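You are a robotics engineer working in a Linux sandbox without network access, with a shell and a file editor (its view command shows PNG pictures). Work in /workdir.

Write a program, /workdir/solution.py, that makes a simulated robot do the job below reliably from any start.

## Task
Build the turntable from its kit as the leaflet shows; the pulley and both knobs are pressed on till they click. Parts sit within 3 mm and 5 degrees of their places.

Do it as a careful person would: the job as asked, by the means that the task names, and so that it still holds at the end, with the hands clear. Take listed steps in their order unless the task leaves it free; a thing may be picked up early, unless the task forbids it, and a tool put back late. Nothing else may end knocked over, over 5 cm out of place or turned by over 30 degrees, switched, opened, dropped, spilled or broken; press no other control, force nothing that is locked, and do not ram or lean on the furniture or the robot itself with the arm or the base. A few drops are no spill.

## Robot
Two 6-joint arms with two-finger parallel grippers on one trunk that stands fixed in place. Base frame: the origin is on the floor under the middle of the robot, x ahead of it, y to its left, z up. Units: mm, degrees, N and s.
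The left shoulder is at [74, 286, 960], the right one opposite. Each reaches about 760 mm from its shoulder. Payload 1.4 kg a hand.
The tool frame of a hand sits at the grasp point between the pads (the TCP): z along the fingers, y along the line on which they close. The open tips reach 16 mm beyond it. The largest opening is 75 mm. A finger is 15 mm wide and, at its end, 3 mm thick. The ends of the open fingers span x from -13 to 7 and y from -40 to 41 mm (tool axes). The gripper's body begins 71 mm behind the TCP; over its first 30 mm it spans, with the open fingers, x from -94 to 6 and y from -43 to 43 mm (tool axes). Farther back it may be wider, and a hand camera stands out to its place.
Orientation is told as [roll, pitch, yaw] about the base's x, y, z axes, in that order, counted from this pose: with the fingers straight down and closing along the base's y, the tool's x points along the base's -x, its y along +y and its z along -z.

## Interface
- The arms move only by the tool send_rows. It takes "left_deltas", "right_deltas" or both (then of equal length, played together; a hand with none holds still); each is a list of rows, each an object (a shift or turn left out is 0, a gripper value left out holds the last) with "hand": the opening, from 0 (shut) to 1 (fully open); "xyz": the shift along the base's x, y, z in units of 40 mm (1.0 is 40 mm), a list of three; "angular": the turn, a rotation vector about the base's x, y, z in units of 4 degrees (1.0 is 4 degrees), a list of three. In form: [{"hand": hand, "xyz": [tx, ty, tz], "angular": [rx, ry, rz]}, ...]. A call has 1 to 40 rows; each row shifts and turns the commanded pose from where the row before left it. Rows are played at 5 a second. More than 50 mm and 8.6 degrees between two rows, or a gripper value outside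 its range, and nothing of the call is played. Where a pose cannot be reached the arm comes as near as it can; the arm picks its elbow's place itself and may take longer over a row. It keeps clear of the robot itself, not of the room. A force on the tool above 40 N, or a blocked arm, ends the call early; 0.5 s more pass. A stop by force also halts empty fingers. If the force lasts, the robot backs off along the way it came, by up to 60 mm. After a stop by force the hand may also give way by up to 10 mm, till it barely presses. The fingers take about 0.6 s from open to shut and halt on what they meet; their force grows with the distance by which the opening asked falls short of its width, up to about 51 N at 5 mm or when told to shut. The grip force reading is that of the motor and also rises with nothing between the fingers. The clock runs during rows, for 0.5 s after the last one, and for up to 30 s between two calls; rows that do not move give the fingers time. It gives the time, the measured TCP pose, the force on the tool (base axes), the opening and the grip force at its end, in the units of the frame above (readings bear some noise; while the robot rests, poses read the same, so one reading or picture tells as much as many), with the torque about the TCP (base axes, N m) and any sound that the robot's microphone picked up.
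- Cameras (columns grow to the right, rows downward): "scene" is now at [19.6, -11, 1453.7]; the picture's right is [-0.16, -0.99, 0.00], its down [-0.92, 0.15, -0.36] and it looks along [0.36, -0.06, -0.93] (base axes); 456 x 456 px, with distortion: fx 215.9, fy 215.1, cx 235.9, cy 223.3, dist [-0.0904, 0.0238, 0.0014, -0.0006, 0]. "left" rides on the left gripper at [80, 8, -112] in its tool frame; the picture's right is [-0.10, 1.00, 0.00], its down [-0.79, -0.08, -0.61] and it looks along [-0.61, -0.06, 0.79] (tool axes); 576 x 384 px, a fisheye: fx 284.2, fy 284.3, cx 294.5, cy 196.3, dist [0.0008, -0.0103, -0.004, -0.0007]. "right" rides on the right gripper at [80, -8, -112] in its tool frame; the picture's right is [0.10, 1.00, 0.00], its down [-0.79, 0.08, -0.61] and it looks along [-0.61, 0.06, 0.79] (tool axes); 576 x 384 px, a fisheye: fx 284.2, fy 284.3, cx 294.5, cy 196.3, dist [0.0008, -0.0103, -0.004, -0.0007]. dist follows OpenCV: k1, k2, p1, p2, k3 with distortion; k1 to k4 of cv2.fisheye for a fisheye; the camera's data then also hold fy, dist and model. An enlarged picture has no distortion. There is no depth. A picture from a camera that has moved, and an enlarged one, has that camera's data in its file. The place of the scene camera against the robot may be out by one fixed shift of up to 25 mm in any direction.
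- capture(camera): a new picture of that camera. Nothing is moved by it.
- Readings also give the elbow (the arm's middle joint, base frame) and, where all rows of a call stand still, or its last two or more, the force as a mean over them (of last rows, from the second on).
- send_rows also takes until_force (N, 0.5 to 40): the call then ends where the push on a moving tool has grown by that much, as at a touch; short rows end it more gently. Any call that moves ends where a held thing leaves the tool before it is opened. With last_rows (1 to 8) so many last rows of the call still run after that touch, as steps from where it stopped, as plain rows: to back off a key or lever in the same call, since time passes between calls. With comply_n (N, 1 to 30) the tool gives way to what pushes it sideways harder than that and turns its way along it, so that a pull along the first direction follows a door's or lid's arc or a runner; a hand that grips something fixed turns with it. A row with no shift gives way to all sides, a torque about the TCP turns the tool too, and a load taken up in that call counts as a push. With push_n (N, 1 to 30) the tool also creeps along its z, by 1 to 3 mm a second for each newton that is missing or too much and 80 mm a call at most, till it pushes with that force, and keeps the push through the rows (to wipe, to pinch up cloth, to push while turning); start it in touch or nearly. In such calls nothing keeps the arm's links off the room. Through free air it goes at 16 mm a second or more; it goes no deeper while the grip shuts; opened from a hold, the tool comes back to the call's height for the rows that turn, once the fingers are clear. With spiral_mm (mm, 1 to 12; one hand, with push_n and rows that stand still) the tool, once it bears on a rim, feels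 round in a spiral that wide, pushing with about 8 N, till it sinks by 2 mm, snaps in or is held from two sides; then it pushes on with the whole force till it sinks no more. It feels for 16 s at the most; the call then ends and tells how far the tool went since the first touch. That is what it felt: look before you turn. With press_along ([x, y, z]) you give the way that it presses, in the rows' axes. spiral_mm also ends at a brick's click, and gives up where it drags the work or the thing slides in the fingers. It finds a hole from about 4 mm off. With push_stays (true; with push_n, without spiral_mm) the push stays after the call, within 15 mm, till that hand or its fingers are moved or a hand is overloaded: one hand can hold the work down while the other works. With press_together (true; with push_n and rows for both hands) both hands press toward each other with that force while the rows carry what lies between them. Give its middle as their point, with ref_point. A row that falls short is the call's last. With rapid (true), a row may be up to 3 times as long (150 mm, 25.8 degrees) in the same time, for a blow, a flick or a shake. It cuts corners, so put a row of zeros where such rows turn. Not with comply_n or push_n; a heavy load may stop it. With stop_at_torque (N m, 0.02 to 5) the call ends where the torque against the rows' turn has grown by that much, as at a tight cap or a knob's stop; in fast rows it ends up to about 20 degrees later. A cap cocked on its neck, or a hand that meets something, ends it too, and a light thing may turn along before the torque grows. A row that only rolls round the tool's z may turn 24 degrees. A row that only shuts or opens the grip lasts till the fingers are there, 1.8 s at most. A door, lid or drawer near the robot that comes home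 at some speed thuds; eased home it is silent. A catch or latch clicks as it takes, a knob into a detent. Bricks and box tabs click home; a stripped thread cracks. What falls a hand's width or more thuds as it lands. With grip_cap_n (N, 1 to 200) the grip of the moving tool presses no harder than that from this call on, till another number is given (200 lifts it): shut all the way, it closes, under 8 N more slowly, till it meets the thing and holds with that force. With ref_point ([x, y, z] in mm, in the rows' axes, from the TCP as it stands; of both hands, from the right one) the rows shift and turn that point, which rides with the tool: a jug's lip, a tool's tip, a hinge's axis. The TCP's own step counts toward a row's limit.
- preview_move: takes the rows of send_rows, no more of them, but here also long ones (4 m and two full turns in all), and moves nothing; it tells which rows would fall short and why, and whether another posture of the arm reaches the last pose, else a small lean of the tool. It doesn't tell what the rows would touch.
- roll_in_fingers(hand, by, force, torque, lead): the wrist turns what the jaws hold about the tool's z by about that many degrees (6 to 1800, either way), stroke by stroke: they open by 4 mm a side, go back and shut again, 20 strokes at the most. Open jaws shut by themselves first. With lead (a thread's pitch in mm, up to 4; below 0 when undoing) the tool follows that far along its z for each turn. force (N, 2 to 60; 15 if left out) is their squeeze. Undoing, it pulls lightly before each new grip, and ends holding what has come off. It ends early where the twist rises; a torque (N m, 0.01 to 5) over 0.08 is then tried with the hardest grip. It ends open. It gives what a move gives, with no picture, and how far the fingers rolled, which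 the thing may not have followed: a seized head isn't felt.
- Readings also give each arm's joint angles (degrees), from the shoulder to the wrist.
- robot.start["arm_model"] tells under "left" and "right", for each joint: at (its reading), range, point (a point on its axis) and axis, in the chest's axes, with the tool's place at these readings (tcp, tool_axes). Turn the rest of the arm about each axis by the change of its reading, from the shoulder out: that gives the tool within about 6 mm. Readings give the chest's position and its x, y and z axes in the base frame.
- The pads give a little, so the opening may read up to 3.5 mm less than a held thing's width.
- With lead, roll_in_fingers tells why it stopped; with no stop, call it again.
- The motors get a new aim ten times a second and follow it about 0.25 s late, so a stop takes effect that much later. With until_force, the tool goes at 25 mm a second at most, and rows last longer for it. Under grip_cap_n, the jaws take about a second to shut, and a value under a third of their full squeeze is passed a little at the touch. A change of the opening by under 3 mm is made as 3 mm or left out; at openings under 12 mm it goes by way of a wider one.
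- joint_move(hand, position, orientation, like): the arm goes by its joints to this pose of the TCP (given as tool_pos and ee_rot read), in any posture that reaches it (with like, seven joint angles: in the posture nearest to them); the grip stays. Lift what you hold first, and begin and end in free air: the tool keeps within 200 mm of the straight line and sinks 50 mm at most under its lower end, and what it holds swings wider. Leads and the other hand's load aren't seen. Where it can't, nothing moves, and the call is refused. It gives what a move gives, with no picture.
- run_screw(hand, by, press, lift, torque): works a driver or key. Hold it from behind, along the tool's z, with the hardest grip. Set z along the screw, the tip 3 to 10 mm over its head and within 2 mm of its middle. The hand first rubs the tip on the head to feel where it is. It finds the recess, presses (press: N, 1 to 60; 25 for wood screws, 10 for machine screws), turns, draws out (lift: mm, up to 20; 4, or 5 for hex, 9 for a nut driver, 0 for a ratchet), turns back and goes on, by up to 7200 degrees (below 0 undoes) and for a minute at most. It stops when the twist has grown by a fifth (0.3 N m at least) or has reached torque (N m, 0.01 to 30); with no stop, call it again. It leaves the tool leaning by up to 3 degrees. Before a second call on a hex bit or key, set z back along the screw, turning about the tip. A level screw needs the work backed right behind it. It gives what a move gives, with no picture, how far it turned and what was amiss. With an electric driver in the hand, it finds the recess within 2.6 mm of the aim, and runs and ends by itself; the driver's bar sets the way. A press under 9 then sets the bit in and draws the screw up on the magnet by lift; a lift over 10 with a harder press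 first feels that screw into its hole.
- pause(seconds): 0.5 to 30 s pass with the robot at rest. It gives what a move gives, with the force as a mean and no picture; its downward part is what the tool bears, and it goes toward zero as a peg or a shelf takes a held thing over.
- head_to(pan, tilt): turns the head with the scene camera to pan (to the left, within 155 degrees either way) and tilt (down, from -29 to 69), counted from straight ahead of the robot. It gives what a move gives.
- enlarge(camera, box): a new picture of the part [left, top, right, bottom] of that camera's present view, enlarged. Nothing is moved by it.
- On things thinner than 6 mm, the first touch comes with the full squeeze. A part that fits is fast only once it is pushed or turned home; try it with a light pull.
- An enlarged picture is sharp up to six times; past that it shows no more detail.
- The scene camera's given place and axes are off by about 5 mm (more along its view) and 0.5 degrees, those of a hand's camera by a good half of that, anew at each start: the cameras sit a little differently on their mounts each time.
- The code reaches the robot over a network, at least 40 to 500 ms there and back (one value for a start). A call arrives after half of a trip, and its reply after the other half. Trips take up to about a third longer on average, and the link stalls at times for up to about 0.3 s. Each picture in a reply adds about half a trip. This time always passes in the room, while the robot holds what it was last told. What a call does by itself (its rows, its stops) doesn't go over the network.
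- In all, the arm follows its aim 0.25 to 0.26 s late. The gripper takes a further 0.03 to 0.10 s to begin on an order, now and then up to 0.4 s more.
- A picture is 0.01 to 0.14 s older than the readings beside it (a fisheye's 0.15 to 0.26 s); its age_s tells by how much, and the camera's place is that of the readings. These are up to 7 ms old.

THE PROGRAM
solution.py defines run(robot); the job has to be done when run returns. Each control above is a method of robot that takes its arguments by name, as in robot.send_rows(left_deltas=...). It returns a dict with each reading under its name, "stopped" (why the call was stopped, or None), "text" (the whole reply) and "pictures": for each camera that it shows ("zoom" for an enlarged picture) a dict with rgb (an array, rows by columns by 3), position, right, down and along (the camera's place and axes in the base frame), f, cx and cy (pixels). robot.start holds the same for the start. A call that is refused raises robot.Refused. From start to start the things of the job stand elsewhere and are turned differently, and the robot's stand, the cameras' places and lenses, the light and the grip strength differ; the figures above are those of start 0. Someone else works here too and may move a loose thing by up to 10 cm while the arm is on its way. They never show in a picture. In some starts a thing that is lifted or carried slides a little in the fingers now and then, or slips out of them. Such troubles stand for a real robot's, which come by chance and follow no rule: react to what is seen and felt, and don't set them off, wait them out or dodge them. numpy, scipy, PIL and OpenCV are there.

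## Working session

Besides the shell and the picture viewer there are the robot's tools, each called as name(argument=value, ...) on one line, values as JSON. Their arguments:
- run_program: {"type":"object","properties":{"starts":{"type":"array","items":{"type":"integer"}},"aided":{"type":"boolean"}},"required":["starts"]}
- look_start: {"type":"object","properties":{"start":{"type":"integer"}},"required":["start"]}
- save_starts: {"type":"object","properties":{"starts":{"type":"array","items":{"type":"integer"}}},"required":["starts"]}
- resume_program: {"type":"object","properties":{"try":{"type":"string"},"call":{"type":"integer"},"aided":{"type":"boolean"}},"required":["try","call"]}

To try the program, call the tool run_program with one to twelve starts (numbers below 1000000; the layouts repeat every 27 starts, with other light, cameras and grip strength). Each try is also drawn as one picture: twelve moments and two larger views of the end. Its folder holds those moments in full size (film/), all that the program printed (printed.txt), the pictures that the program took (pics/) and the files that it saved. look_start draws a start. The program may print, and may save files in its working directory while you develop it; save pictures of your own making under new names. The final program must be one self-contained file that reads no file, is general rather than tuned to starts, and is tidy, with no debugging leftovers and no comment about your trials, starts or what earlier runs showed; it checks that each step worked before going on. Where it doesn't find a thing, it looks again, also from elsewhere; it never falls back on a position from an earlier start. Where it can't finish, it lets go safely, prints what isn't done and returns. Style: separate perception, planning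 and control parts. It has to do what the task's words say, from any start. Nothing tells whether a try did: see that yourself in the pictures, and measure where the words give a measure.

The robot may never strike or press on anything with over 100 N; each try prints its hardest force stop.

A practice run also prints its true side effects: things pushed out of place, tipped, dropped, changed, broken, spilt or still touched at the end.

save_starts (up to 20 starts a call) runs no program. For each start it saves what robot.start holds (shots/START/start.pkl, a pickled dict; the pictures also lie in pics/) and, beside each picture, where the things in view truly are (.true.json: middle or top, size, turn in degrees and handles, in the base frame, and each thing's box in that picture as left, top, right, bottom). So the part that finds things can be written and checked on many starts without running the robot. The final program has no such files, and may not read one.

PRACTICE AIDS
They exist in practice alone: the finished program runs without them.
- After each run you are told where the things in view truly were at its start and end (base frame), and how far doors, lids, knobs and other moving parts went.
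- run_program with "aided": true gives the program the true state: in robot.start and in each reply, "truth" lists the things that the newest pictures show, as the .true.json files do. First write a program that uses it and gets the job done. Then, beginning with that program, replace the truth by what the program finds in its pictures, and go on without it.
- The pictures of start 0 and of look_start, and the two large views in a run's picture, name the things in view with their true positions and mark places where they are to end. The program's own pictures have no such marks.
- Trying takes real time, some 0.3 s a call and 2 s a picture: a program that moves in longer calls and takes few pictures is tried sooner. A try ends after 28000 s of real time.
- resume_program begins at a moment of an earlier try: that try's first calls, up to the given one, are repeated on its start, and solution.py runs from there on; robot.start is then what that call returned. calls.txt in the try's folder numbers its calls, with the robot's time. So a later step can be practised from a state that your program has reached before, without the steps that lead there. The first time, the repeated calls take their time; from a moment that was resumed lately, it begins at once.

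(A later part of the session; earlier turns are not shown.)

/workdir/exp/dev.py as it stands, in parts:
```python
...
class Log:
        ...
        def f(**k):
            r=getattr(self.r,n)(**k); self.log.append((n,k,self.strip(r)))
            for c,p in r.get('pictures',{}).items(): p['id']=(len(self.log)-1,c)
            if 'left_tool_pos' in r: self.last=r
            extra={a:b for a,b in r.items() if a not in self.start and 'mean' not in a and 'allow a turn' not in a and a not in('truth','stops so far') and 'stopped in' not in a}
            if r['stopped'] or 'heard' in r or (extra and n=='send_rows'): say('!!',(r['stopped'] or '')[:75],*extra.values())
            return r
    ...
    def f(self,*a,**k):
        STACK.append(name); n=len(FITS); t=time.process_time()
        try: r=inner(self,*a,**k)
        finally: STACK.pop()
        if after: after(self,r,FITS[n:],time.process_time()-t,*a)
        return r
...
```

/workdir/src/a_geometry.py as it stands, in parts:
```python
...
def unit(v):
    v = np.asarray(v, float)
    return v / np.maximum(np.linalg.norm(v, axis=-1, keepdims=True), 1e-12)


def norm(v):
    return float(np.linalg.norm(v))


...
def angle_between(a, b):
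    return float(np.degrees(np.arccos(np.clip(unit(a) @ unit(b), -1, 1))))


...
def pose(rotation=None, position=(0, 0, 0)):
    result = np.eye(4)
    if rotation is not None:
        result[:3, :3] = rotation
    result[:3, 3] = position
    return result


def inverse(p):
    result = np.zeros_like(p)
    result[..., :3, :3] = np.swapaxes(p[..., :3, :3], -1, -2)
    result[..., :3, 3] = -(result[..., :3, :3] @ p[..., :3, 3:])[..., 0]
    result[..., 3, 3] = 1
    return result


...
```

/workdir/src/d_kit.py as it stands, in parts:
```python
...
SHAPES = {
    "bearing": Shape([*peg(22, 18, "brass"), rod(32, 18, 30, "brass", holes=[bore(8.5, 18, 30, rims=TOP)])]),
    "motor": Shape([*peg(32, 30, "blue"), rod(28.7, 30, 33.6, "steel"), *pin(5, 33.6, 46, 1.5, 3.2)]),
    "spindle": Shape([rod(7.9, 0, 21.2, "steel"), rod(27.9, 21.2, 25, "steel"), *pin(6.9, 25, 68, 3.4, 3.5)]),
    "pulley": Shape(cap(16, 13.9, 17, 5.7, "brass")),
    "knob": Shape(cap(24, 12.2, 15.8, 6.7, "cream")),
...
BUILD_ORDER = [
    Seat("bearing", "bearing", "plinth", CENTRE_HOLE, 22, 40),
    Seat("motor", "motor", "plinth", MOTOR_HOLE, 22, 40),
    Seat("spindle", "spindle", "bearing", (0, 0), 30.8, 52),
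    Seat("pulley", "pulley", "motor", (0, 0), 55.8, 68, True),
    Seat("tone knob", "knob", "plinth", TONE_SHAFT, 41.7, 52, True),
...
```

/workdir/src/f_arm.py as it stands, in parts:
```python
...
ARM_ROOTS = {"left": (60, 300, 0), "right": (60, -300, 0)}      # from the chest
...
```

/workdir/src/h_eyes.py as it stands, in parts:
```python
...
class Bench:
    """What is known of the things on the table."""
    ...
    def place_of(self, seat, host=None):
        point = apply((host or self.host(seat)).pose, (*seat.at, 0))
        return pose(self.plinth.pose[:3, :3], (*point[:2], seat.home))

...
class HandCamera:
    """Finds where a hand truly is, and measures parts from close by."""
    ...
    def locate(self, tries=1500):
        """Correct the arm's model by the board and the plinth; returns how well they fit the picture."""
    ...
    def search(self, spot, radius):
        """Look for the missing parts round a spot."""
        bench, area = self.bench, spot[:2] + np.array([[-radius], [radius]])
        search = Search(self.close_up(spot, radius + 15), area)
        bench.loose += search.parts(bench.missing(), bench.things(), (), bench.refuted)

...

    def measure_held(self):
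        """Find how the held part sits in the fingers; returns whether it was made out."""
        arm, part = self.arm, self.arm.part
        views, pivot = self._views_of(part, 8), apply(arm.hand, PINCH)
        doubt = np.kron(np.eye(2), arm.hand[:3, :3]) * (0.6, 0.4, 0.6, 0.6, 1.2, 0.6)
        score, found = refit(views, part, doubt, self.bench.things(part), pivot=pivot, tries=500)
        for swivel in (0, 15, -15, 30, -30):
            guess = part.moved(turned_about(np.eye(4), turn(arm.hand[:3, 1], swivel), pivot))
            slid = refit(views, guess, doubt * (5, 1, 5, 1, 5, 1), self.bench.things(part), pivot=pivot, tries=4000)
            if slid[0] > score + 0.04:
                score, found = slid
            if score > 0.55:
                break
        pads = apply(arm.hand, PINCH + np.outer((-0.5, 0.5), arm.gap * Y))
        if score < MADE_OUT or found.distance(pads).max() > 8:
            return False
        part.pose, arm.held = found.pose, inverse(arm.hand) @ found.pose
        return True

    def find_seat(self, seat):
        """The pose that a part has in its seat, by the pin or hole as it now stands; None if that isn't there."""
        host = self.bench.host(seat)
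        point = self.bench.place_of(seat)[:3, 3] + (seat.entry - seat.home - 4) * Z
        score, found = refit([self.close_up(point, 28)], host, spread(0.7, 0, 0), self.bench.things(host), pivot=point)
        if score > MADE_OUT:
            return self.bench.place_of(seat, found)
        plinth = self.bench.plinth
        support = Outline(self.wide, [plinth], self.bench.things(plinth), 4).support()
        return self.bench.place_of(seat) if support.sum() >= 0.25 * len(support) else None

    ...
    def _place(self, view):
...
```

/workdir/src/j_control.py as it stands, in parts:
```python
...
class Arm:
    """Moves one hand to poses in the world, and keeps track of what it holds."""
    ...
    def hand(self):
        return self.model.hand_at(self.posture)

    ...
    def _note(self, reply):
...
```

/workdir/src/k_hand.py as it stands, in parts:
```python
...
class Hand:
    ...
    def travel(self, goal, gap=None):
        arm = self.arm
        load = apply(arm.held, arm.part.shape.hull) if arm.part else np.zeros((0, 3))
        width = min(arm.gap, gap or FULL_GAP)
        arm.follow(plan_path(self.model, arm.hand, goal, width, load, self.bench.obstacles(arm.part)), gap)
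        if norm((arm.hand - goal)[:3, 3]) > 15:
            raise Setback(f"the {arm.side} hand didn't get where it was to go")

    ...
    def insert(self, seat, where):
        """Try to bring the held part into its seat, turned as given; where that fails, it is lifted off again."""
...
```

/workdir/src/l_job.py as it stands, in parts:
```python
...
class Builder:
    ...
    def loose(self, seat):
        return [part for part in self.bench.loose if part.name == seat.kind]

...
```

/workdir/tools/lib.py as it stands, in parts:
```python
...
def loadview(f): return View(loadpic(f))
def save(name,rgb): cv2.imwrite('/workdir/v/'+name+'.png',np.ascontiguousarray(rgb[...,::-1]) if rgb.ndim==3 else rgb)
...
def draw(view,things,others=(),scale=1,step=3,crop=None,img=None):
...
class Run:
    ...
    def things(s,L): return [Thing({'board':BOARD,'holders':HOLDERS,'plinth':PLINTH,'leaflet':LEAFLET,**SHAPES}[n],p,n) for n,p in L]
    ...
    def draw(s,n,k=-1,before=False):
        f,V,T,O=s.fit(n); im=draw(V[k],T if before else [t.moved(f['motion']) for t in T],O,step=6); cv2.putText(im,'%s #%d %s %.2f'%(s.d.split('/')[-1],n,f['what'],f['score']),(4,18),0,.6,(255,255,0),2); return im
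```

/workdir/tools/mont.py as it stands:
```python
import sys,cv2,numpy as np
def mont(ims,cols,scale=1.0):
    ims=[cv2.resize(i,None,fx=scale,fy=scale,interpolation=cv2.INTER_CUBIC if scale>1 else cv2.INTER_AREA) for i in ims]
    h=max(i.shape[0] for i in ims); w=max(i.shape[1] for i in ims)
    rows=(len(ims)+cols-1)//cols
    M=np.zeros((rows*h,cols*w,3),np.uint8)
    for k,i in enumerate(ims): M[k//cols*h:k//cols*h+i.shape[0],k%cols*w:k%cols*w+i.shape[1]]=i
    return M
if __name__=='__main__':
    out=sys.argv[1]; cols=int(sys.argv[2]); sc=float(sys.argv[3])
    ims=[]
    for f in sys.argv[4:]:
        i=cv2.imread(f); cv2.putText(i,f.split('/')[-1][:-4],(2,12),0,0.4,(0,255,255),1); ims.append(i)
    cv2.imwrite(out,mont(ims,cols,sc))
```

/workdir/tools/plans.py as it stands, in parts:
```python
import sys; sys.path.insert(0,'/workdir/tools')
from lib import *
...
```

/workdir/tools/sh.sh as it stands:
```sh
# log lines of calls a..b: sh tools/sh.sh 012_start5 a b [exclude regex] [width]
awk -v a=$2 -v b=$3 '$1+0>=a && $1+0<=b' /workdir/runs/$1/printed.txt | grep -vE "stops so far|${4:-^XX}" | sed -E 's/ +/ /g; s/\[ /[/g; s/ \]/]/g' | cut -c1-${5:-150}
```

```bash
cd /workdir; cat > tools/show.py <<'EOF'
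import sys; sys.path.insert(0,'/workdir/tools')
from lib import *
ims=[]; S=int(sys.argv[1])
for a in sys.argv[2:]:
    if '_' in a: r=Run(a); continue
    im=r.im(int(a[1:])) if a[0]=='c' else r.draw(int(a[1:]),0) if a[0]=='w' else r.draw(int(a))
    if a[0]=='c': cv2.putText(im,a,(4,22),0,.8,(255,255,0),2)
    k=S/max(im.shape[:2]); im=cv2.resize(im,None,fx=k,fy=k,interpolation=cv2.INTER_AREA); o=np.zeros((S,S,3),np.uint8); o[:im.shape[0],:im.shape[1]]=im[:S,:S]; ims.append(o)
save('a',mont(ims,min(len(ims),1700//S)))
EOF
python3 tools/show.py 480 014_start7 416 425 397 w424; sh tools/sh.sh 014_start7 470 580 " loc |survey|track|kinds" 110 | awk '!/held/ || n++%3==0' | head -50
```

```text
 471 518 held #596 0.56,0.51/261 [5.7 -0.8 21.5] ax[-52.1 0.3] at [134.9 167. 51.] t2.0
 471 518 lower to 2.3 at [5.9 -3.5 9.3] [-1. -1.7 -0.1] F [1.9 -0.8 3.] 
 474 522 lower to 3.8 at [6. -3.2 9.4] [-1. -1.6 -0.] F [1.8 -0.7 2.] 
 477 525 lower to 3.9 at [6.9 -2.9 9.5] [-0.6 -1.9 -0.] F [1.2 -0.5 3.3] 
 479 529 RETRY tone knob
 479 529 SETBACK the tone knob doesn't go home
 480 531 next [-165. -85.4 0.] t0.0 lean 52 False 3.0s
 483 540 held #609 0.54,0.54/258 [5.4 -0.9 22.2] ax[-52.2 0.5] at [-161.7 -87.7 13.6] t0.2
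 489 544 lower to -1.5 at [0.5 -0.4 -0.5] [-0.3 0.3 0.1] F [-0.2 0.2 0.9] 
 494 549 inspect True #622 0.65,0.65,0.48/256 knob [-167.6 -82.1 0.4] t2.0
 508 564 leg knob left [8.4 0. 19.5] ax[-40. 0.] lean 40 cost 7.8 b 0 0.2s
 508 564 leg knob right [7.5 -0. 20.1] ax[-35. 0.] lean 36 cost 18.0 b 1 3.1s
 512 595 inspect True #626 0.62,0.62,0.59/256 knob [-168.3 -81.1 0.] t0.0
 512 595 leg knob left [8.4 0. 19.5] ax[-40. 0.] lean 40 cost 7.2 b 0 0.3s
 522 604 grip 22.5 51.0 [7.7 0. 18.4] ax[-39.9 -0.1]
 525 606 held #639 0.57,0.57/251 [7.2 -0.3 18.7] ax[-39.6 0.1] at [-167.8 -83.1 22.7] t2.2
 525 606 next [135.4 166.5 41.7] t0.0 lean 40 True 0.0s
 529 612 SETBACK the plinth is no longer where it was
 530 615 next [-0.2 409. 0.] t0.0 lean 40 False 3.3s
 536 625 held #653 0.58,0.58/254 [7.6 -0.1 18.] ax[-39.7 -0.2] at [-0.9 408.7 3.3] t0.1
 539 627 lower to -1.5 at [3.8 -0.3 -0.3] [-0.4 -1.3 0.] F [-1. 0.8 2.9] 
 544 632 inspect True #659 0.68,0.68,0.66/256 knob [2.1 409.3 0.] t0.0
 557 641 leg knob right [7.5 -0. 20.1] ax[-35. 0.] lean 36 cost 18.0 b 1 2.8s
 557 641 leg knob left [8.4 0. 19.5] ax[-40. 0.] lean 40 cost 7.9 b 0 0.1s
 560 666 inspect True #663 0.73,0.73,0.67/258 knob [2.5 408.7 0.] t0.0
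 560 666 leg knob left [8.4 0. 19.5] ax[-40. 0.] lean 40 cost 7.2 b 0 0.1s
 567 673 grip 22.7 52.1 [8.3 -0.1 19.6] ax[-38.9 0.3]
 570 674 next [135.5 166.5 41.7] t0.0 lean 39 True 0.0s
 573 679 held #676 0.48,0.48,0.48,0.47,0.29,0.32/287 [8. -0.6 20.2] ax[-38.8 0.5] at [130.9 165.1 60.4] t0.7
 574 679 seat #682 0.59/186 [137. 166.9 41.7] [1.5 0.4]
```

View /workdir/v/a.png

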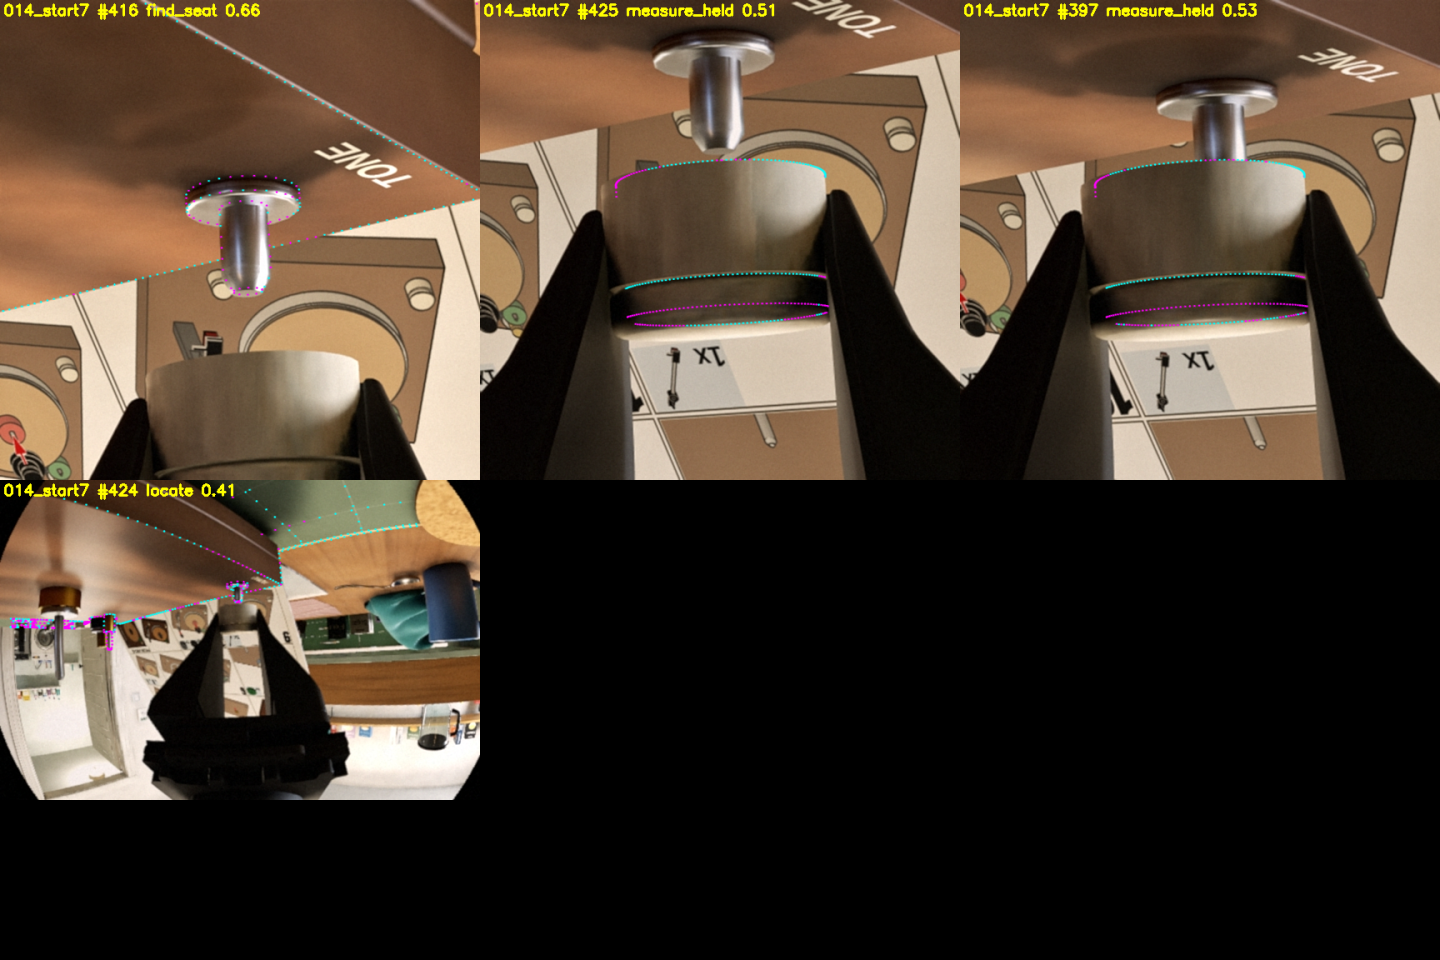

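```bash
cd /workdir; cat > tools/depth.py <<'EOF'
import re,sys,glob,numpy as np,collections
ray=np.array([-0.53,0,0.85]); per=np.array([0.85,0,0.53]); out=collections.defaultdict(list)
V=lambda s:np.array(s.split(),float)
for d in sorted(sum([glob.glob('/workdir/runs/%s*'%a) for a in sys.argv[1:]],[])):
    g=None; H=[]
    for l in open(d+'/printed.txt',errors='ignore'):
        m=re.search(r' leg (tone arm|\w+)',l)
        if m or 'cpu' in l:
            if g is not None and len(H)>2:
                D=(np.array(H)-g)@ray; P=(np.array(H)-g)@per
                out[k].append('%d:%.1f,%.1f,%.1f(%.1f)'%(abs(p),D[0],D[2],D[np.abs(D).argmax()],P[2]))
            g=None; H=[]; k=m and m[1]
        m=re.search(r' grip .*?\[(.*?)\] ax\[(.*?)\]',l)
        if m: g=V(m[1]); p=V(m[2])[0]
        m=re.search(r' held .*?\[(.*?)\]',l)
        if m and g is not None: H.append(V(m[1]))
for k,v in out.items(): print(k,' '.join(sorted(v,key=lambda s:int(s.split(':')[0]))))
EOF
python3 tools/depth.py 014
```

```text
bearing 0:0.9,5.4,5.9(0.2) 5:0.4,1.2,1.5(0.3) 19:-0.3,2.1,2.5(1.7) 24:0.1,0.4,0.5(0.6) 60:-0.1,0.0,12.2(0.7)
motor 39:0.4,0.5,0.7(0.1) 40:0.3,1.6,1.6(-0.2) 49:-0.2,2.6,3.5(-1.2) 49:-0.1,-0.7,-2.1(0.3)
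spindle 25:0.9,0.8,0.9(0.1) 25:1.0,1.2,1.4(0.3) 29:0.4,-0.1,-0.6(-0.3) 30:0.5,0.3,0.8(0.5) 70:2.0,2.2,2.2(0.2) 90:1.6,0.9,1.6(-0.0)
pulley 10:-0.4,-0.1,-0.5(0.3) 34:-0.4,0.7,0.7(-0.3) 35:-0.9,-1.2,-1.5(-0.6) 50:2.2,2.4,-3.2(0.7)
knob 0:2.1,0.6,2.1(0.0) 0:-0.4,0.8,1.0(1.1) 15:1.1,0.7,1.1(-1.6) 25:0.9,0.7,0.9(-0.2) 35:-0.3,-1.5,-1.7(0.1) 38:-0.2,-0.3,-1.3(0.1) 39:0.5,0.7,1.1(-0.2) 39:-1.0,-0.1,-1.0(-0.9) 49:10.6,10.8,11.2(-2.7) 60:-5.5,2.4,-5.5(-1.1) 89:0.6,0.9,1.3(-0.7)
idler 0:0.2,-0.6,-0.6(0.2) 30:1.0,1.0,1.1(-0.3) 30:0.3,-0.8,-0.8(-0.0) 44:0.1,0.4,0.9(-0.6) 45:0.6,0.6,1.3(-0.1) 45:-0.7,-0.9,-0.9(-0.1) 55:0.8,1.9,2.2(0.5)
platter 10:-0.3,-0.3,-0.4(-0.7) 15:-0.3,-0.3,-0.3(-0.2) 20:-0.4,-0.4,-0.4(0.0) 30:-0.6,-0.1,-0.6(-0.2)
mat 25:0.8,0.4,0.9(-2.8) 30:0.2,0.2,0.6(-0.2) 30:0.0,0.0,0.1(0.9) 35:0.7,0.6,0.8(-0.1)
rest 0:1.4,0.2,1.7(-0.1) 0:0.9,0.7,-1.9(-0.6) 5:1.1,-0.1,1.1(-0.6) 10:-0.6,-1.1,-1.4(-1.3)
pillar 0:-0.3,-0.6,-1.3(-0.5) 5:0.8,1.2,1.3(0.2) 45:-1.8,-1.2,-1.8(0.6) 60:1.3,1.5,4.1(0.8) 135:-0.5,0.3,-0.5(0.1)
tone arm 4:0.0,0.0,0.0(0.0) 14:0.8,1.2,2.0(-1.0) 19:3.7,0.4,3.7(-1.9) 20:2.0,-1.9,2.0(0.2) 25:0.3,0.4,0.7(0.0)
weight 5:-0.2,-0.5,-0.6(0.2) 25:0.8,1.5,1.7(0.1) 25:0.2,0.0,-0.2(0.0) 30:0.3,0.3,0.6(-0.1)
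ring 0:0.1,0.0,-0.6(0.0) 19:-0.1,-0.1,0.1(0.3) 25:-0.3,-0.2,-0.3(-1.1) 30:0.6,0.7,0.8(-0.0)
```

```bash
cd /workdir; sh tools/sh.sh 014_start7 665 745 " loc |survey|kinds" 120 | head -60; sh tools/sh.sh 014_start7 895 990 " loc |survey|kinds|held|track" 120 | head -24
```

```text
 667 782 held #792 0.88,0.88/318 [7.8 0.1 16.9] ax[-45.1 -0.1] at [-24.2 -189.6 22.7] t0.2
 667 782 next [110.4 15.1 58.] t0.0 lean 45 True 0.0s
 670 789 held #795 0.89,0.89/316 [7.6 0.1 17.1] ax[-45. -0.1] at [105.1 14. 85.5] t0.4
 671 789 seat #797 0.44/144 [111. 14.4 58.] [0.6 -0.7]
 674 791 held #799 0.88,0.88/316 [7.6 0.1 17.1] ax[-45. -0.1] at [109.5 16.8 77.6] t0.3
 677 793 held #802 0.89,0.89/316 [7.6 0.1 17.1] ax[-45. -0.1] at [109.4 16.7 78.3] t0.2
 680 794 held #805 0.89,0.89/316 [7.6 0.1 17.1] ax[-45. -0.1] at [110.4 15. 78.2] t0.2
 680 794 lined [-0.6 0.6 -0.3] [0.2 -0.1 0.2] 3
 683 796 held #808 0.87,0.87/270 [7.4 0.2 17.5] ax[-45.1 -0.1] at [109.8 15.1 67.6] t0.5
 683 796 lower to 12.5 at [-1.3 0.7 9.6] [-0.1 0.5 0.2] F [3. 0.7 -0.6] 
 684 798 lower to 4.9 at [-2.5 1. 3.1] [-0.1 0.6 0.2] F [2.2 1.2 0.] 
 685 800 lower to 0.2 at [-2. 0.9 -0.5] [0. 0.7 0.1] F [0.7 -0.6 2.7] 
 686 801 lower to -4.5 at [-3. 1.5 -1.4] [0.3 0.7 0.3] F [1.1 -1.7 5.1] 
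 688 801 held #811 0.76,0.76/207 [7.4 0.2 17.6] ax[-45.1 -0.1] at [110. 15.1 58.7] t0.7
 693 806 check idler False #814 0.76/301 [-2.6 -2.1 2.3] 0.6
 693 806 leg idler left [4.9 0. 12.9] ax[-55. 0.] lean 56 cost 8.1 b 0 0.1s
 698 827 track True #817 0.84/261 [109.5 16.4 59.] t0.8 free [109.5 16.4 59.] t0.8
 698 827 inspect True #816 0.84,0.84/261 idler [109.5 16.4 59.] t0.8
 698 827 leg idler left [7.4 0. 14.7] ax[-55. 0.] lean 56 cost 7.9 b 0 0.1s
 701 830 track True #819 0.84/362 [109.6 16.3 58.6] t0.3 free [109.6 16.3 58.6] t0.3
 704 832 track True #821 0.77/361 [109.7 16.2 58.5] t0.4 free [109.7 16.2 58.5] t0.4
 705 834 grip 30.5 51.8 [7.1 -0.1 13.9] ax[-55.2 0.3]
 708 835 held #823 0.80,0.80/296 [6.9 -0.2 14.7] ax[-55.3 0.2] at [108.9 16.8 79.6] t0.2
 708 835 next [110.4 15.1 58.] t0.0 lean 55 True 0.0s
 711 837 held #826 0.82,0.82/296 [6.9 -0.3 14.7] ax[-55.2 0.2] at [111.2 15.1 89.2] t0.4
 712 837 seat #828 0.65/141 [111.1 14.1 58.] [0.7 -0.9]
 715 839 held #830 0.81,0.82/292 [6.5 -0.2 15.8] ax[-56.7 0.1] at [111.1 14.3 77.5] t1.6
 718 841 held #833 0.80,0.80/296 [6.9 -0.2 14.6] ax[-55.3 0.3] at [109.5 16.2 77.] t1.0
 721 842 held #836 0.82,0.82/296 [6.8 -0.2 14.8] ax[-55.3 0.3] at [111.3 14.4 80.] t0.5
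 721 842 lined [0.1 0.2 1.5] [-0.5 -0.1 0.] 3
 724 844 held #839 0.81,0.81/296 [6.8 -0.2 14.8] ax[-55.3 0.3] at [112.4 13.6 77.2] t0.7
 724 844 lower to 12.5 at [1.3 -0.5 19.2] [-0.4 -0.5 0.] F [-2.3 1.3 3.] 
 727 846 held #842 0.80,0.80/296 [6.8 -0.2 14.7] ax[-55.3 0.3] at [113.2 13. 77.2] t1.0
 727 846 lower to 12.5 at [3.4 -1.7 19.2] [-0.6 -0.8 -0.] F [0.5 -0.3 4.5] 
 730 847 held #845 0.80,0.80/296 [6.8 -0.3 14.8] ax[-55.2 0.3] at [113. 13. 77.4] t1.6
 730 847 lower to 12.5 at [5.3 -2.8 19.4] [-0.9 -1.3 0.] F [1.2 -0.3 3.4] 
 733 851 held #848 0.80,0.80/296 [6.8 -0.3 14.8] ax[-55.3 0.3] at [110.8 13.9 77.1] t1.4
 733 851 lower to 12.5 at [5. -3. 19.1] [-0.8 -1.1 -0.] F [-1.8 0.2 1.6] 
 736 854 held #851 0.80,0.80/295 [6.7 -0.2 14.9] ax[-55.3 0.3] at [110.3 14.3 77.2] t1.7
 736 854 lower to 12.5 at [4.1 -2.9 19.2] [-0.9 -1.4 0.] F [1. -1.2 4.] 
 739 857 held #854 0.80,0.80/296 [6.8 -0.3 14.8] ax[-55.3 0.3] at [111. 13.6 77.1] t1.6
 739 857 lower to 12.5 at [4. -3.5 19.1] [-0.8 -1.3 -0.1] F [-0.1 0. 4.3] 
 741 860 RETRY idler
 741 860 next [110.4 15.1 58.] t0.0 lean 55 True 0.0s
 744 862 held #857 0.79,0.79/296 [6.8 -0.2 14.7] ax[-55.3 0.3] at [107.8 14.5 86.4] t0.2
 745 862 seat #859 0.61/131 [111.4 13.7 58.] [1. -1.4]
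 895 977 lower to 12.2 at [2.3 0.8 9.5] [0.3 -0.1 0.1] F [3.5 -1.8 -0.7] 
 897 980 RETRY idler
 897 980 SETBACK the idler doesn't go home
 898 982 next [-165.7 -125.4 4.1] t15.0 lean 42 False 12.3s
 907 1003 lower to -1.5 at [0.1 0.9 0.6] [0.2 -0.1 1.1] F [-1.4 3.3 2.9] 
 912 1008 inspect True #1012 0.88,0.30,0.88,0.47/274 idler [-166.8 -124. 2.2] t0.5
 926 1024 leg idler right [8.1 0. 17.6] ax[-45. 0.] lean 47 cost 8.7 b 0 0.1s
 929 1041 inspect True #1017 0.89,0.89,0.87/274 idler [-159. -126.9 0.] t0.0
 929 1041 leg idler right [8.1 0. 17.6] ax[-45. 0.] lean 45 cost 8.0 b 0 0.2s
 936 1048 grip 29.7 51.6 [7.4 0. 17.] ax[-45. -0.1]
 939 1050 next [110.6 14.5 58.] t0.0 lean 45 True 0.0s
 943 1057 seat #1032 0.19/186 [110.6 14.5 58.] [0. 0.]
 955 1064 lined [-1.8 -0.1 -1.6] [-0.1 -0. 0.1] 4
 958 1066 lower to 12.5 at [-0.8 -0.2 10.6] [-0.2 0.2 0.1] F [1.2 0. -0.4] 
 959 1068 lower to 5.6 at [0. -0. 6.] [-0.1 0.3 0.1] F [-1. -0.4 0.6] 
 960 1070 lower to 0.5 at [-1.7 0.1 -0.5] [-0.1 0.5 0.2] F [0.7 -0.4 2.2] 
 961 1071 lower to -4.5 at [-2.7 1.5 -1.5] [0.5 0.6 0.3] F [-0.6 -1.1 6.8] 
 968 1076 check idler True #1052 0.79/279 [0.2 0.2 0.5] 0.0
 968 1076 leg platter left [-18.2 0. 33.9] ax[-30. 0.] lean 30 cost 5.1 b 0 0.1s
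 973 1093 inspect True #1054 0.81,0.81,0.75/1704 platter [-89.5 300.6 0.] t0.0
 973 1093 leg platter left [-18.2 0. 33.9] ax[-30. 0.] lean 30 cost 4.6 b 0 0.1s
 983 1101 grip 11.6 52.2 [-17.8 0. 34.1] ax[-30.2 0.2]
 986 1103 next [40.7 88.5 56.] t0.0 lean 30 True 0.0s
 990 1108 seat #1072 0.62/28 [40.7 88.7 56.] [0. 0.2]
```

```bash
cd /workdir; sh tools/sh.sh 014_start7 684 725 " held|lower|track|leg|inspect|kinds|lined|next|grip" 120; sh tools/sh.sh 014_start7 203 213 " held|lower|track|leg|inspect|kinds|lined|next|grip" 120;  sh tools/sh.sh 014_start7 526 529 "zzz" 120; python3 tools/show.py 560 014_start7 w813 w820 w835 828 w279 w641; cat > /tmp/a.py <<'EOF'
import sys; sys.path.insert(0,'/workdir/tools')
from lib import *
r=Run('014_start7')
for n in (813,820,835,279,641): print(n,r.fits[n]['what'],np.sqrt(np.diag(r.fits[n]['error'])))
im=cv2.imread('v/a.png'); cv2.imwrite('v/a.png',np.vstack([im[:375],im[560:]]))
EOF
python3 /tmp/a.py
```

```text
 687 801 loc #810 0.60/368 [107.7 8.2 76.3] d [1.3 -0.6 1.8] 0.2 F [1.1 -1.7 5.1] gap 30.8
 692 806 loc #813 0.47/617 [99.2 5.6 101.7] d [-6.6 -1.3 -1.6] 0.6 F [2.2 -0.4 0.3] gap 47.8
 693 806 check idler False #814 0.76/301 [-2.6 -2.1 2.3] 0.6
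 697 827 loc #815 0.40/950 [95.1 18.3 107.] d [-6.3 -0.4 -1.4] 0.3 F [-1.3 0.3 1.3] gap 59.7
 700 830 loc #818 0.42/801 [102.3 20.8 86.4] d [-2.5 -1.3 -0.6] 0.2 F [0. 0.2 0.5] gap 59.7
 703 832 loc #820 0.40/723 [104.7 22.2 72.4] d [-1.8 -0.3 -0.9] 0.1 F [-2. 0.8 0.4] gap 59.7
 707 835 loc #822 0.45/884 [103.9 23.2 93.6] d [-2.7 0.9 -1.5] 0.1 F [-0.2 -0.2 -1.] gap 30.5
 710 837 loc #825 0.47/918 [106.2 21.6 103.2] d [-1. 0.3 -0.1] 0.1 F [-2.7 1.2 0.2] gap 30.5
 712 837 seat #828 0.65/141 [111.1 14.1 58.] [0.7 -0.9]
 714 839 loc #829 0.45/870 [105.4 21.6 91.9] d [-1.6 0.5 -0.4] 0.1 F [-1.4 1. 0.8] gap 30.5
 717 841 loc #832 0.46/851 [104.5 22.8 90.8] d [-0.1 0.5 0.3] 0.1 F [0.9 0. 1.7] gap 30.5
 720 842 loc #835 0.46/893 [106.2 21.1 94.] d [-1.9 0.4 -0.4] 0.2 F [-2.5 1.5 -0.5] gap 30.5
 723 844 loc #838 0.45/858 [107.2 20.3 91.1] d [-0.9 0.6 0.6] 0.1 F [-2.3 1.3 3.] gap 30.5
 204 258 loc #276 0.49/662 [35.4 88.1 81.6] d [-0.6 1.1 0.8] 0.5 F [1.2 1.1 5.6] gap 6.1
 209 263 loc #279 0.50/845 [40. 88.8 126.8] d [1.4 -1.9 0.6] 0.6 F [3. 2.3 0.5] gap 23.1
 210 263 check spindle False #280 0.78/239 [2.5 1.6 1.2] 1.2
 212 266 loc #281 0.47/739 [37.8 87.9 129.5] d [-1. -0.1 -1.4] 0.3 F [-1.4 -1. 0.] gap 35.1
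 527 612 loc #641 0.20/705 [128.3 168.9 82.] d [0. 0. 0.] 0.0 F [2.7 -1.6 0.5] gap 22.5
 528 612 held #642 0.45,0.44,0.36,0.45,0.27,0.33/295 [7. -0.4 19.] ax[-39.5 -0.] at [134.4 166.1 62.9] t0.3
 529 612 SETBACK the plinth is no longer where it was
813 locate [0.27 0.18 0.17 0.02 0.04 0.05]
820 locate [0.31 0.44 0.09 0.02 0.03 0.07]
835 locate [0.23 0.33 0.11 0.02 0.02 0.05]
279 locate [0.13 0.08 0.05 0.02 0.04 0.03]
641 locate [0.21 0.06 0.11 0.02 0.08 0.04]
```

View /workdir/v/a.png

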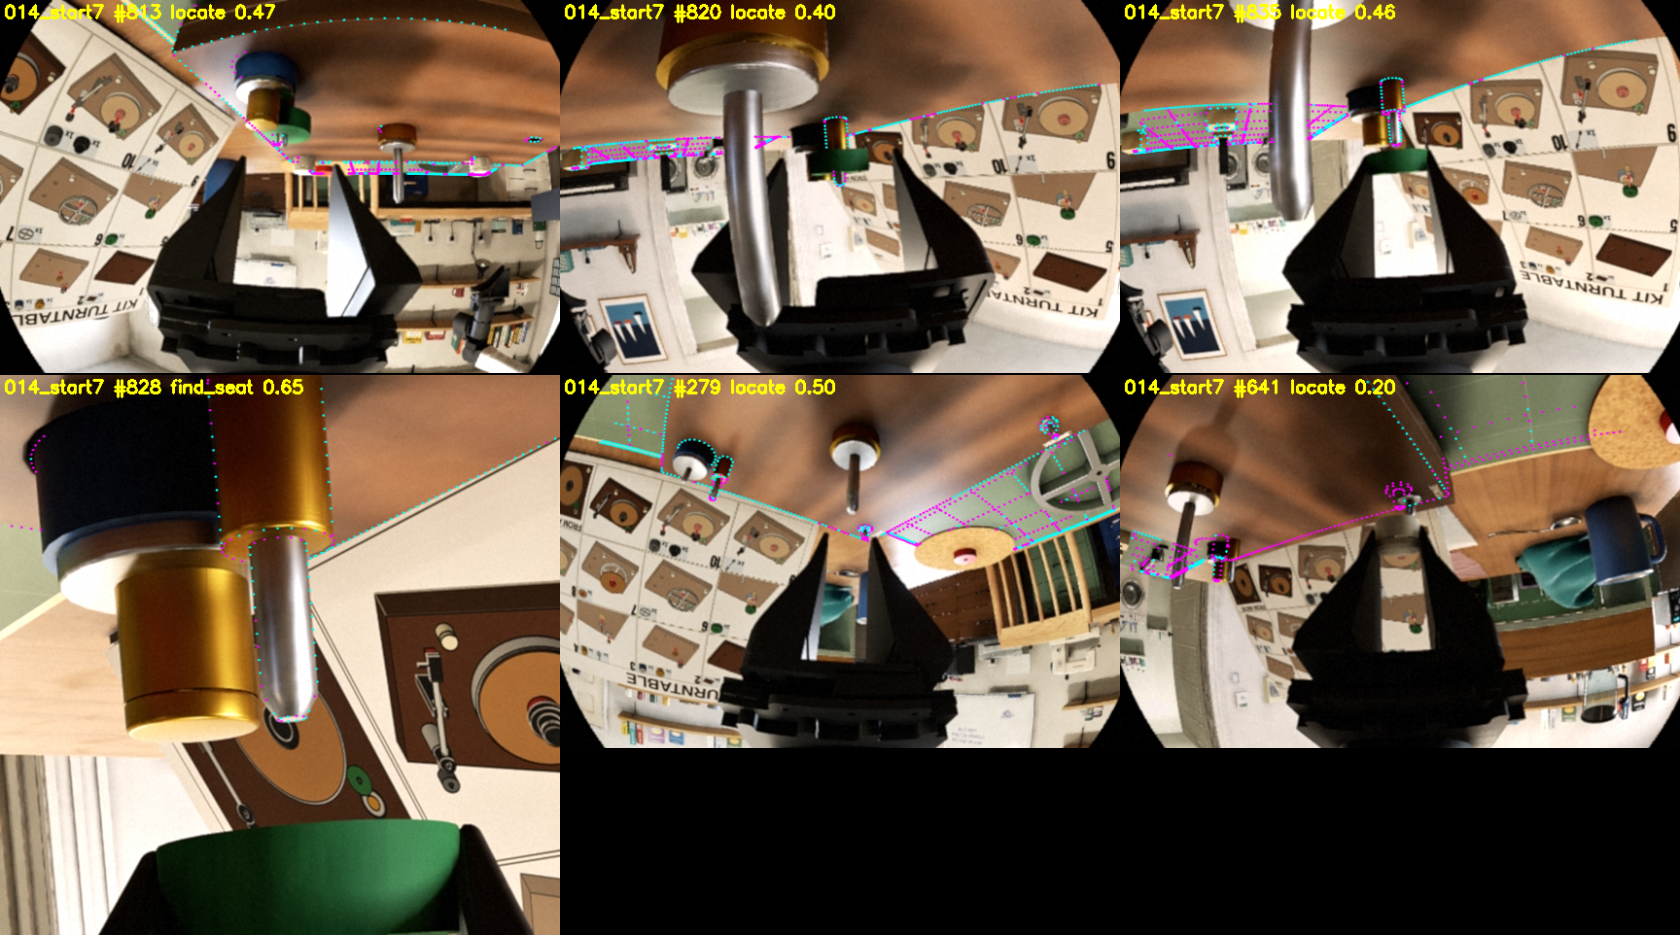

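```bash
cd /workdir; cat > tools/replay.py <<'EOF'
"""replay.py 'python overrides' runs... : re-runs locate/find_seat/measure_held on logged pictures"""
import sys; sys.path.insert(0,'/workdir/tools')
import lib
from lib import *
exec(sys.argv[1],lib.__dict__)
from lib import *
class Rob: pass
def replay(d):
    r=Run(d); rob=Rob(); rob.start=r.log[0][2]; arms={s:Arm(rob,s) for s in ARM_ROOTS}; b=Bench(); cams={}; at=0; seen=set(); I=[]; M=[]; home=None; seat=None; fails=0; newgrip=False
    for f in r.fits:
        c=f['views'][-1][0][0]; w=f['what']
        if w not in('locate','measure_held','find_seat') or (w,c) in seen: continue
        seen.add((w,c))
        for name,k,rep in r.log[at+1:c+1]:
            for s,a in arms.items():
                if s+'_deltas' in k:
                    F=a.force; a._note(rep); a.model.travel(sum(40*norm(x['xyz'])+12*norm(x['angular']) for x in k[s+'_deltas']),norm(a.force-F))
                    if k[s+'_deltas'][0].get('hand')==0: newgrip=True
        at=max(at,c); a=arms[f['side']]; a.part=None
        if f['side'] not in cams:
            cam=cams[f['side']]=HandCamera.__new__(HandCamera); cam.arm=a; cam.bench=b; a.model.base=f['hand']@inverse(a.hand)
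        cam=cams[f['side']]; cam.mount=f['mount']; T=r.things(f['things']); O=r.things(f['others'])
        load=lambda *x: cam._place(loadview(r.pic[c]))
        if w=='locate':
            A=T+O; b.plinth=[t for t in A if t.name=='plinth'][0]; b.leaflet=[t for t in A if t.name=='leaflet'][0]; b.loose=[t for t in A if t.name in SHAPES]; b.fitted={}
            for s in BUILD_ORDER:
                m=[t for t in b.loose if t.name==s.kind and abs(t.pose[2,3]-s.home)<1e-6 and norm((t.pose-b.place_of(s))[:2,3])<3]
                if not m: break
                b.fitted[s.label]=m[0]; b.loose.remove(m[0])
            if s is not seat: home=None
            seat=s; cam._capture=lambda: setattr(cam,'wide',load()); h=a.hand; sc=cam.locate(f['k']['tries'])
            fails+=sc<0.3
            if f['k']['tries']<10000: I.append((*((a.hand-h)[:3,3]@(h@cam.mount)[:3,:3]),sc,angle_between(h[:3,2],-Z),f['n']))
        elif w=='find_seat':
            cam.close_up=load; home=cam.find_seat(seat)
        else:
            p=min([t for t in b.loose if t.name==T[0].name],key=lambda t:norm(t.middle-T[0].middle))
            if newgrip: a.held=a.gripped=inverse(f['hand'])@T[0].pose; newgrip=False; home=None
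            a.part=p; p.pose=a.hand@a.held; cam.close_up=load; fails+=100*(not cam.measure_held())
            if home is not None and p.pose[2,3]<seat.entry-4 and 'insert' in f['stack']:
                v=unit((p.pose[:3,3]-cam.wide.eye)*(1,1,0)); Rv=np.array([v,np.cross(Z,v)])
                M.append((*Rv@(p.pose-home)[:3,3],*Rv@(p.pose-b.place_of(seat))[:3,3],angle_between(a.hand[:3,2],-Z),f['n'],BUILD_ORDER.index(seat))); home=None
    return np.array(I),np.array(M),fails
rms=lambda a:np.sqrt((a**2).mean(0))
for d in sys.argv[2:]:
    t=time.time(); I,M,fails=replay(d); L=I[:,4]>38
    print(d,'innov',rms(I[~L,:3]),'leaning',rms(I[L,:3]),'score %.2f min %.2f fails %d'%(I[:,3].mean(),I[:,3].min(),fails),'miss',rms(M[:,:2]),'nominal',rms(M[:,2:4]),'worst',' '.join('%s@%d:%.1f'%(BUILD_ORDER[int(m[6])].label[:6],m[4],m[0]) for m in M[np.argsort(-np.abs(M[:,0]))[:3]]),'%.0fs'%(time.time()-t),flush=True)
    pickle.dump((I,M),open('/tmp/rep_%s.pkl'%d,'wb'))
EOF
cat > tools/rep.sh <<'EOF'
export OMP_NUM_THREADS=1; cd /workdir
python3 tools/replay.py "$1" 014_start7 014_start13 > /tmp/r1 2>&1 & python3 tools/replay.py "$1" 013_start12 014_start2 014_start10 > /tmp/r2 2>&1; wait; cat /tmp/r1 /tmp/r2 | tail -12
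EOF
sh tools/rep.sh ""; sed -n 60,188p src/c_shapes.py | grep -n "def edges" -A42
```

```text
014_start7 innov [1.45 1.16 0.93] leaning [1.44 1.07 1.12] score 0.50 min 0.15 fails 503 miss [1.56 0.69] nominal [1.19 0.67] worst idler@56:-4.2 volume@41:2.8 spindl@30:2.0 87s
014_start13 innov [1.17 0.88 0.75] leaning [2.84 1.15 0.88] score 0.59 min 0.44 fails 0 miss [0.86 0.4 ] nominal [0.83 0.41] worst motor@48:2.0 motor@47:1.6 rest@0:1.2 45s
013_start12 innov [0.77 0.8  0.81] leaning [1.32 1.43 0.76] score 0.58 min 0.40 fails 0 miss [1.27 0.55] nominal [1.2  0.47] worst idler@46:-3.5 tone k@46:2.5 idler@45:-1.8 46s
014_start2 innov [0.85 0.85 0.47] leaning [0.97 0.89 0.95] score 0.59 min 0.37 fails 0 miss [0.78 0.44] nominal [1.26 0.6 ] worst ring@30:1.5 spindl@26:1.0 pulley@9:-0.9 49s
014_start10 innov [0.76 0.66 0.59] leaning [0.74 0.96 0.79] score 0.63 min 0.47 fails 0 miss [1.48 0.32] nominal [1.84 0.39] worst pulley@49:-4.7 pulley@49:-1.7 spindl@25:1.5 48s
108:    def edges(self, eye, spacing):
109-        """Points and tangents of the edges that show from the eye, and which of them are thin lines."""
110-        runs = [run for solid in self.solids for run in solid.edges(eye, spacing)]
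111-        runs += [line_run(a, b, spacing) for a, b in self.borders]
112-        steps = sum(len(run[0]) for run in runs)
113-        runs += [line_run(a, b, 2 * spacing) for a, b in self.lines]
114-        points, tangents = (np.concatenate(column) for column in zip(*runs))
115-        shown = ~self.hides(eye, points)
116-        self.run_ids = np.concatenate([np.full(len(run[0]), k) for k, run in enumerate(runs)])[shown]  # DEV
117-        return points[shown], tangents[shown], (np.arange(len(points)) >= steps)[shown]
118-
119-    def faces(self, eye, count):
120-        """About that many points of the surface that shows from the eye, and their materials."""
121-        rng = np.random.default_rng(0)
122-        sizes = np.array([np.prod(np.sort(solid.half)[1:]) for solid in self.solids])
123-        aims = [apply(solid.frame, rng.uniform(-1, 1, (int(n), 3)) * solid.half)
124-                for solid, n in zip(self.solids, np.ceil(3 * count * sizes / sizes.sum()))]
125-        rays = unit(rng.permutation(np.concatenate(aims)) - eye)
126-        reach, in_hole = (np.array(column) for column in zip(*[s.first_hit(eye, rays, -0.7) for s in self.solids]))
127-        first = reach.argmin(0)
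128-        keep = np.flatnonzero(np.isfinite(reach.min(0)) & ~in_hole[first, np.arange(len(rays))])[:count]
129-        return eye + rays[keep] * reach.min(0)[keep, None], [self.solids[k].material for k in first[keep]]
```

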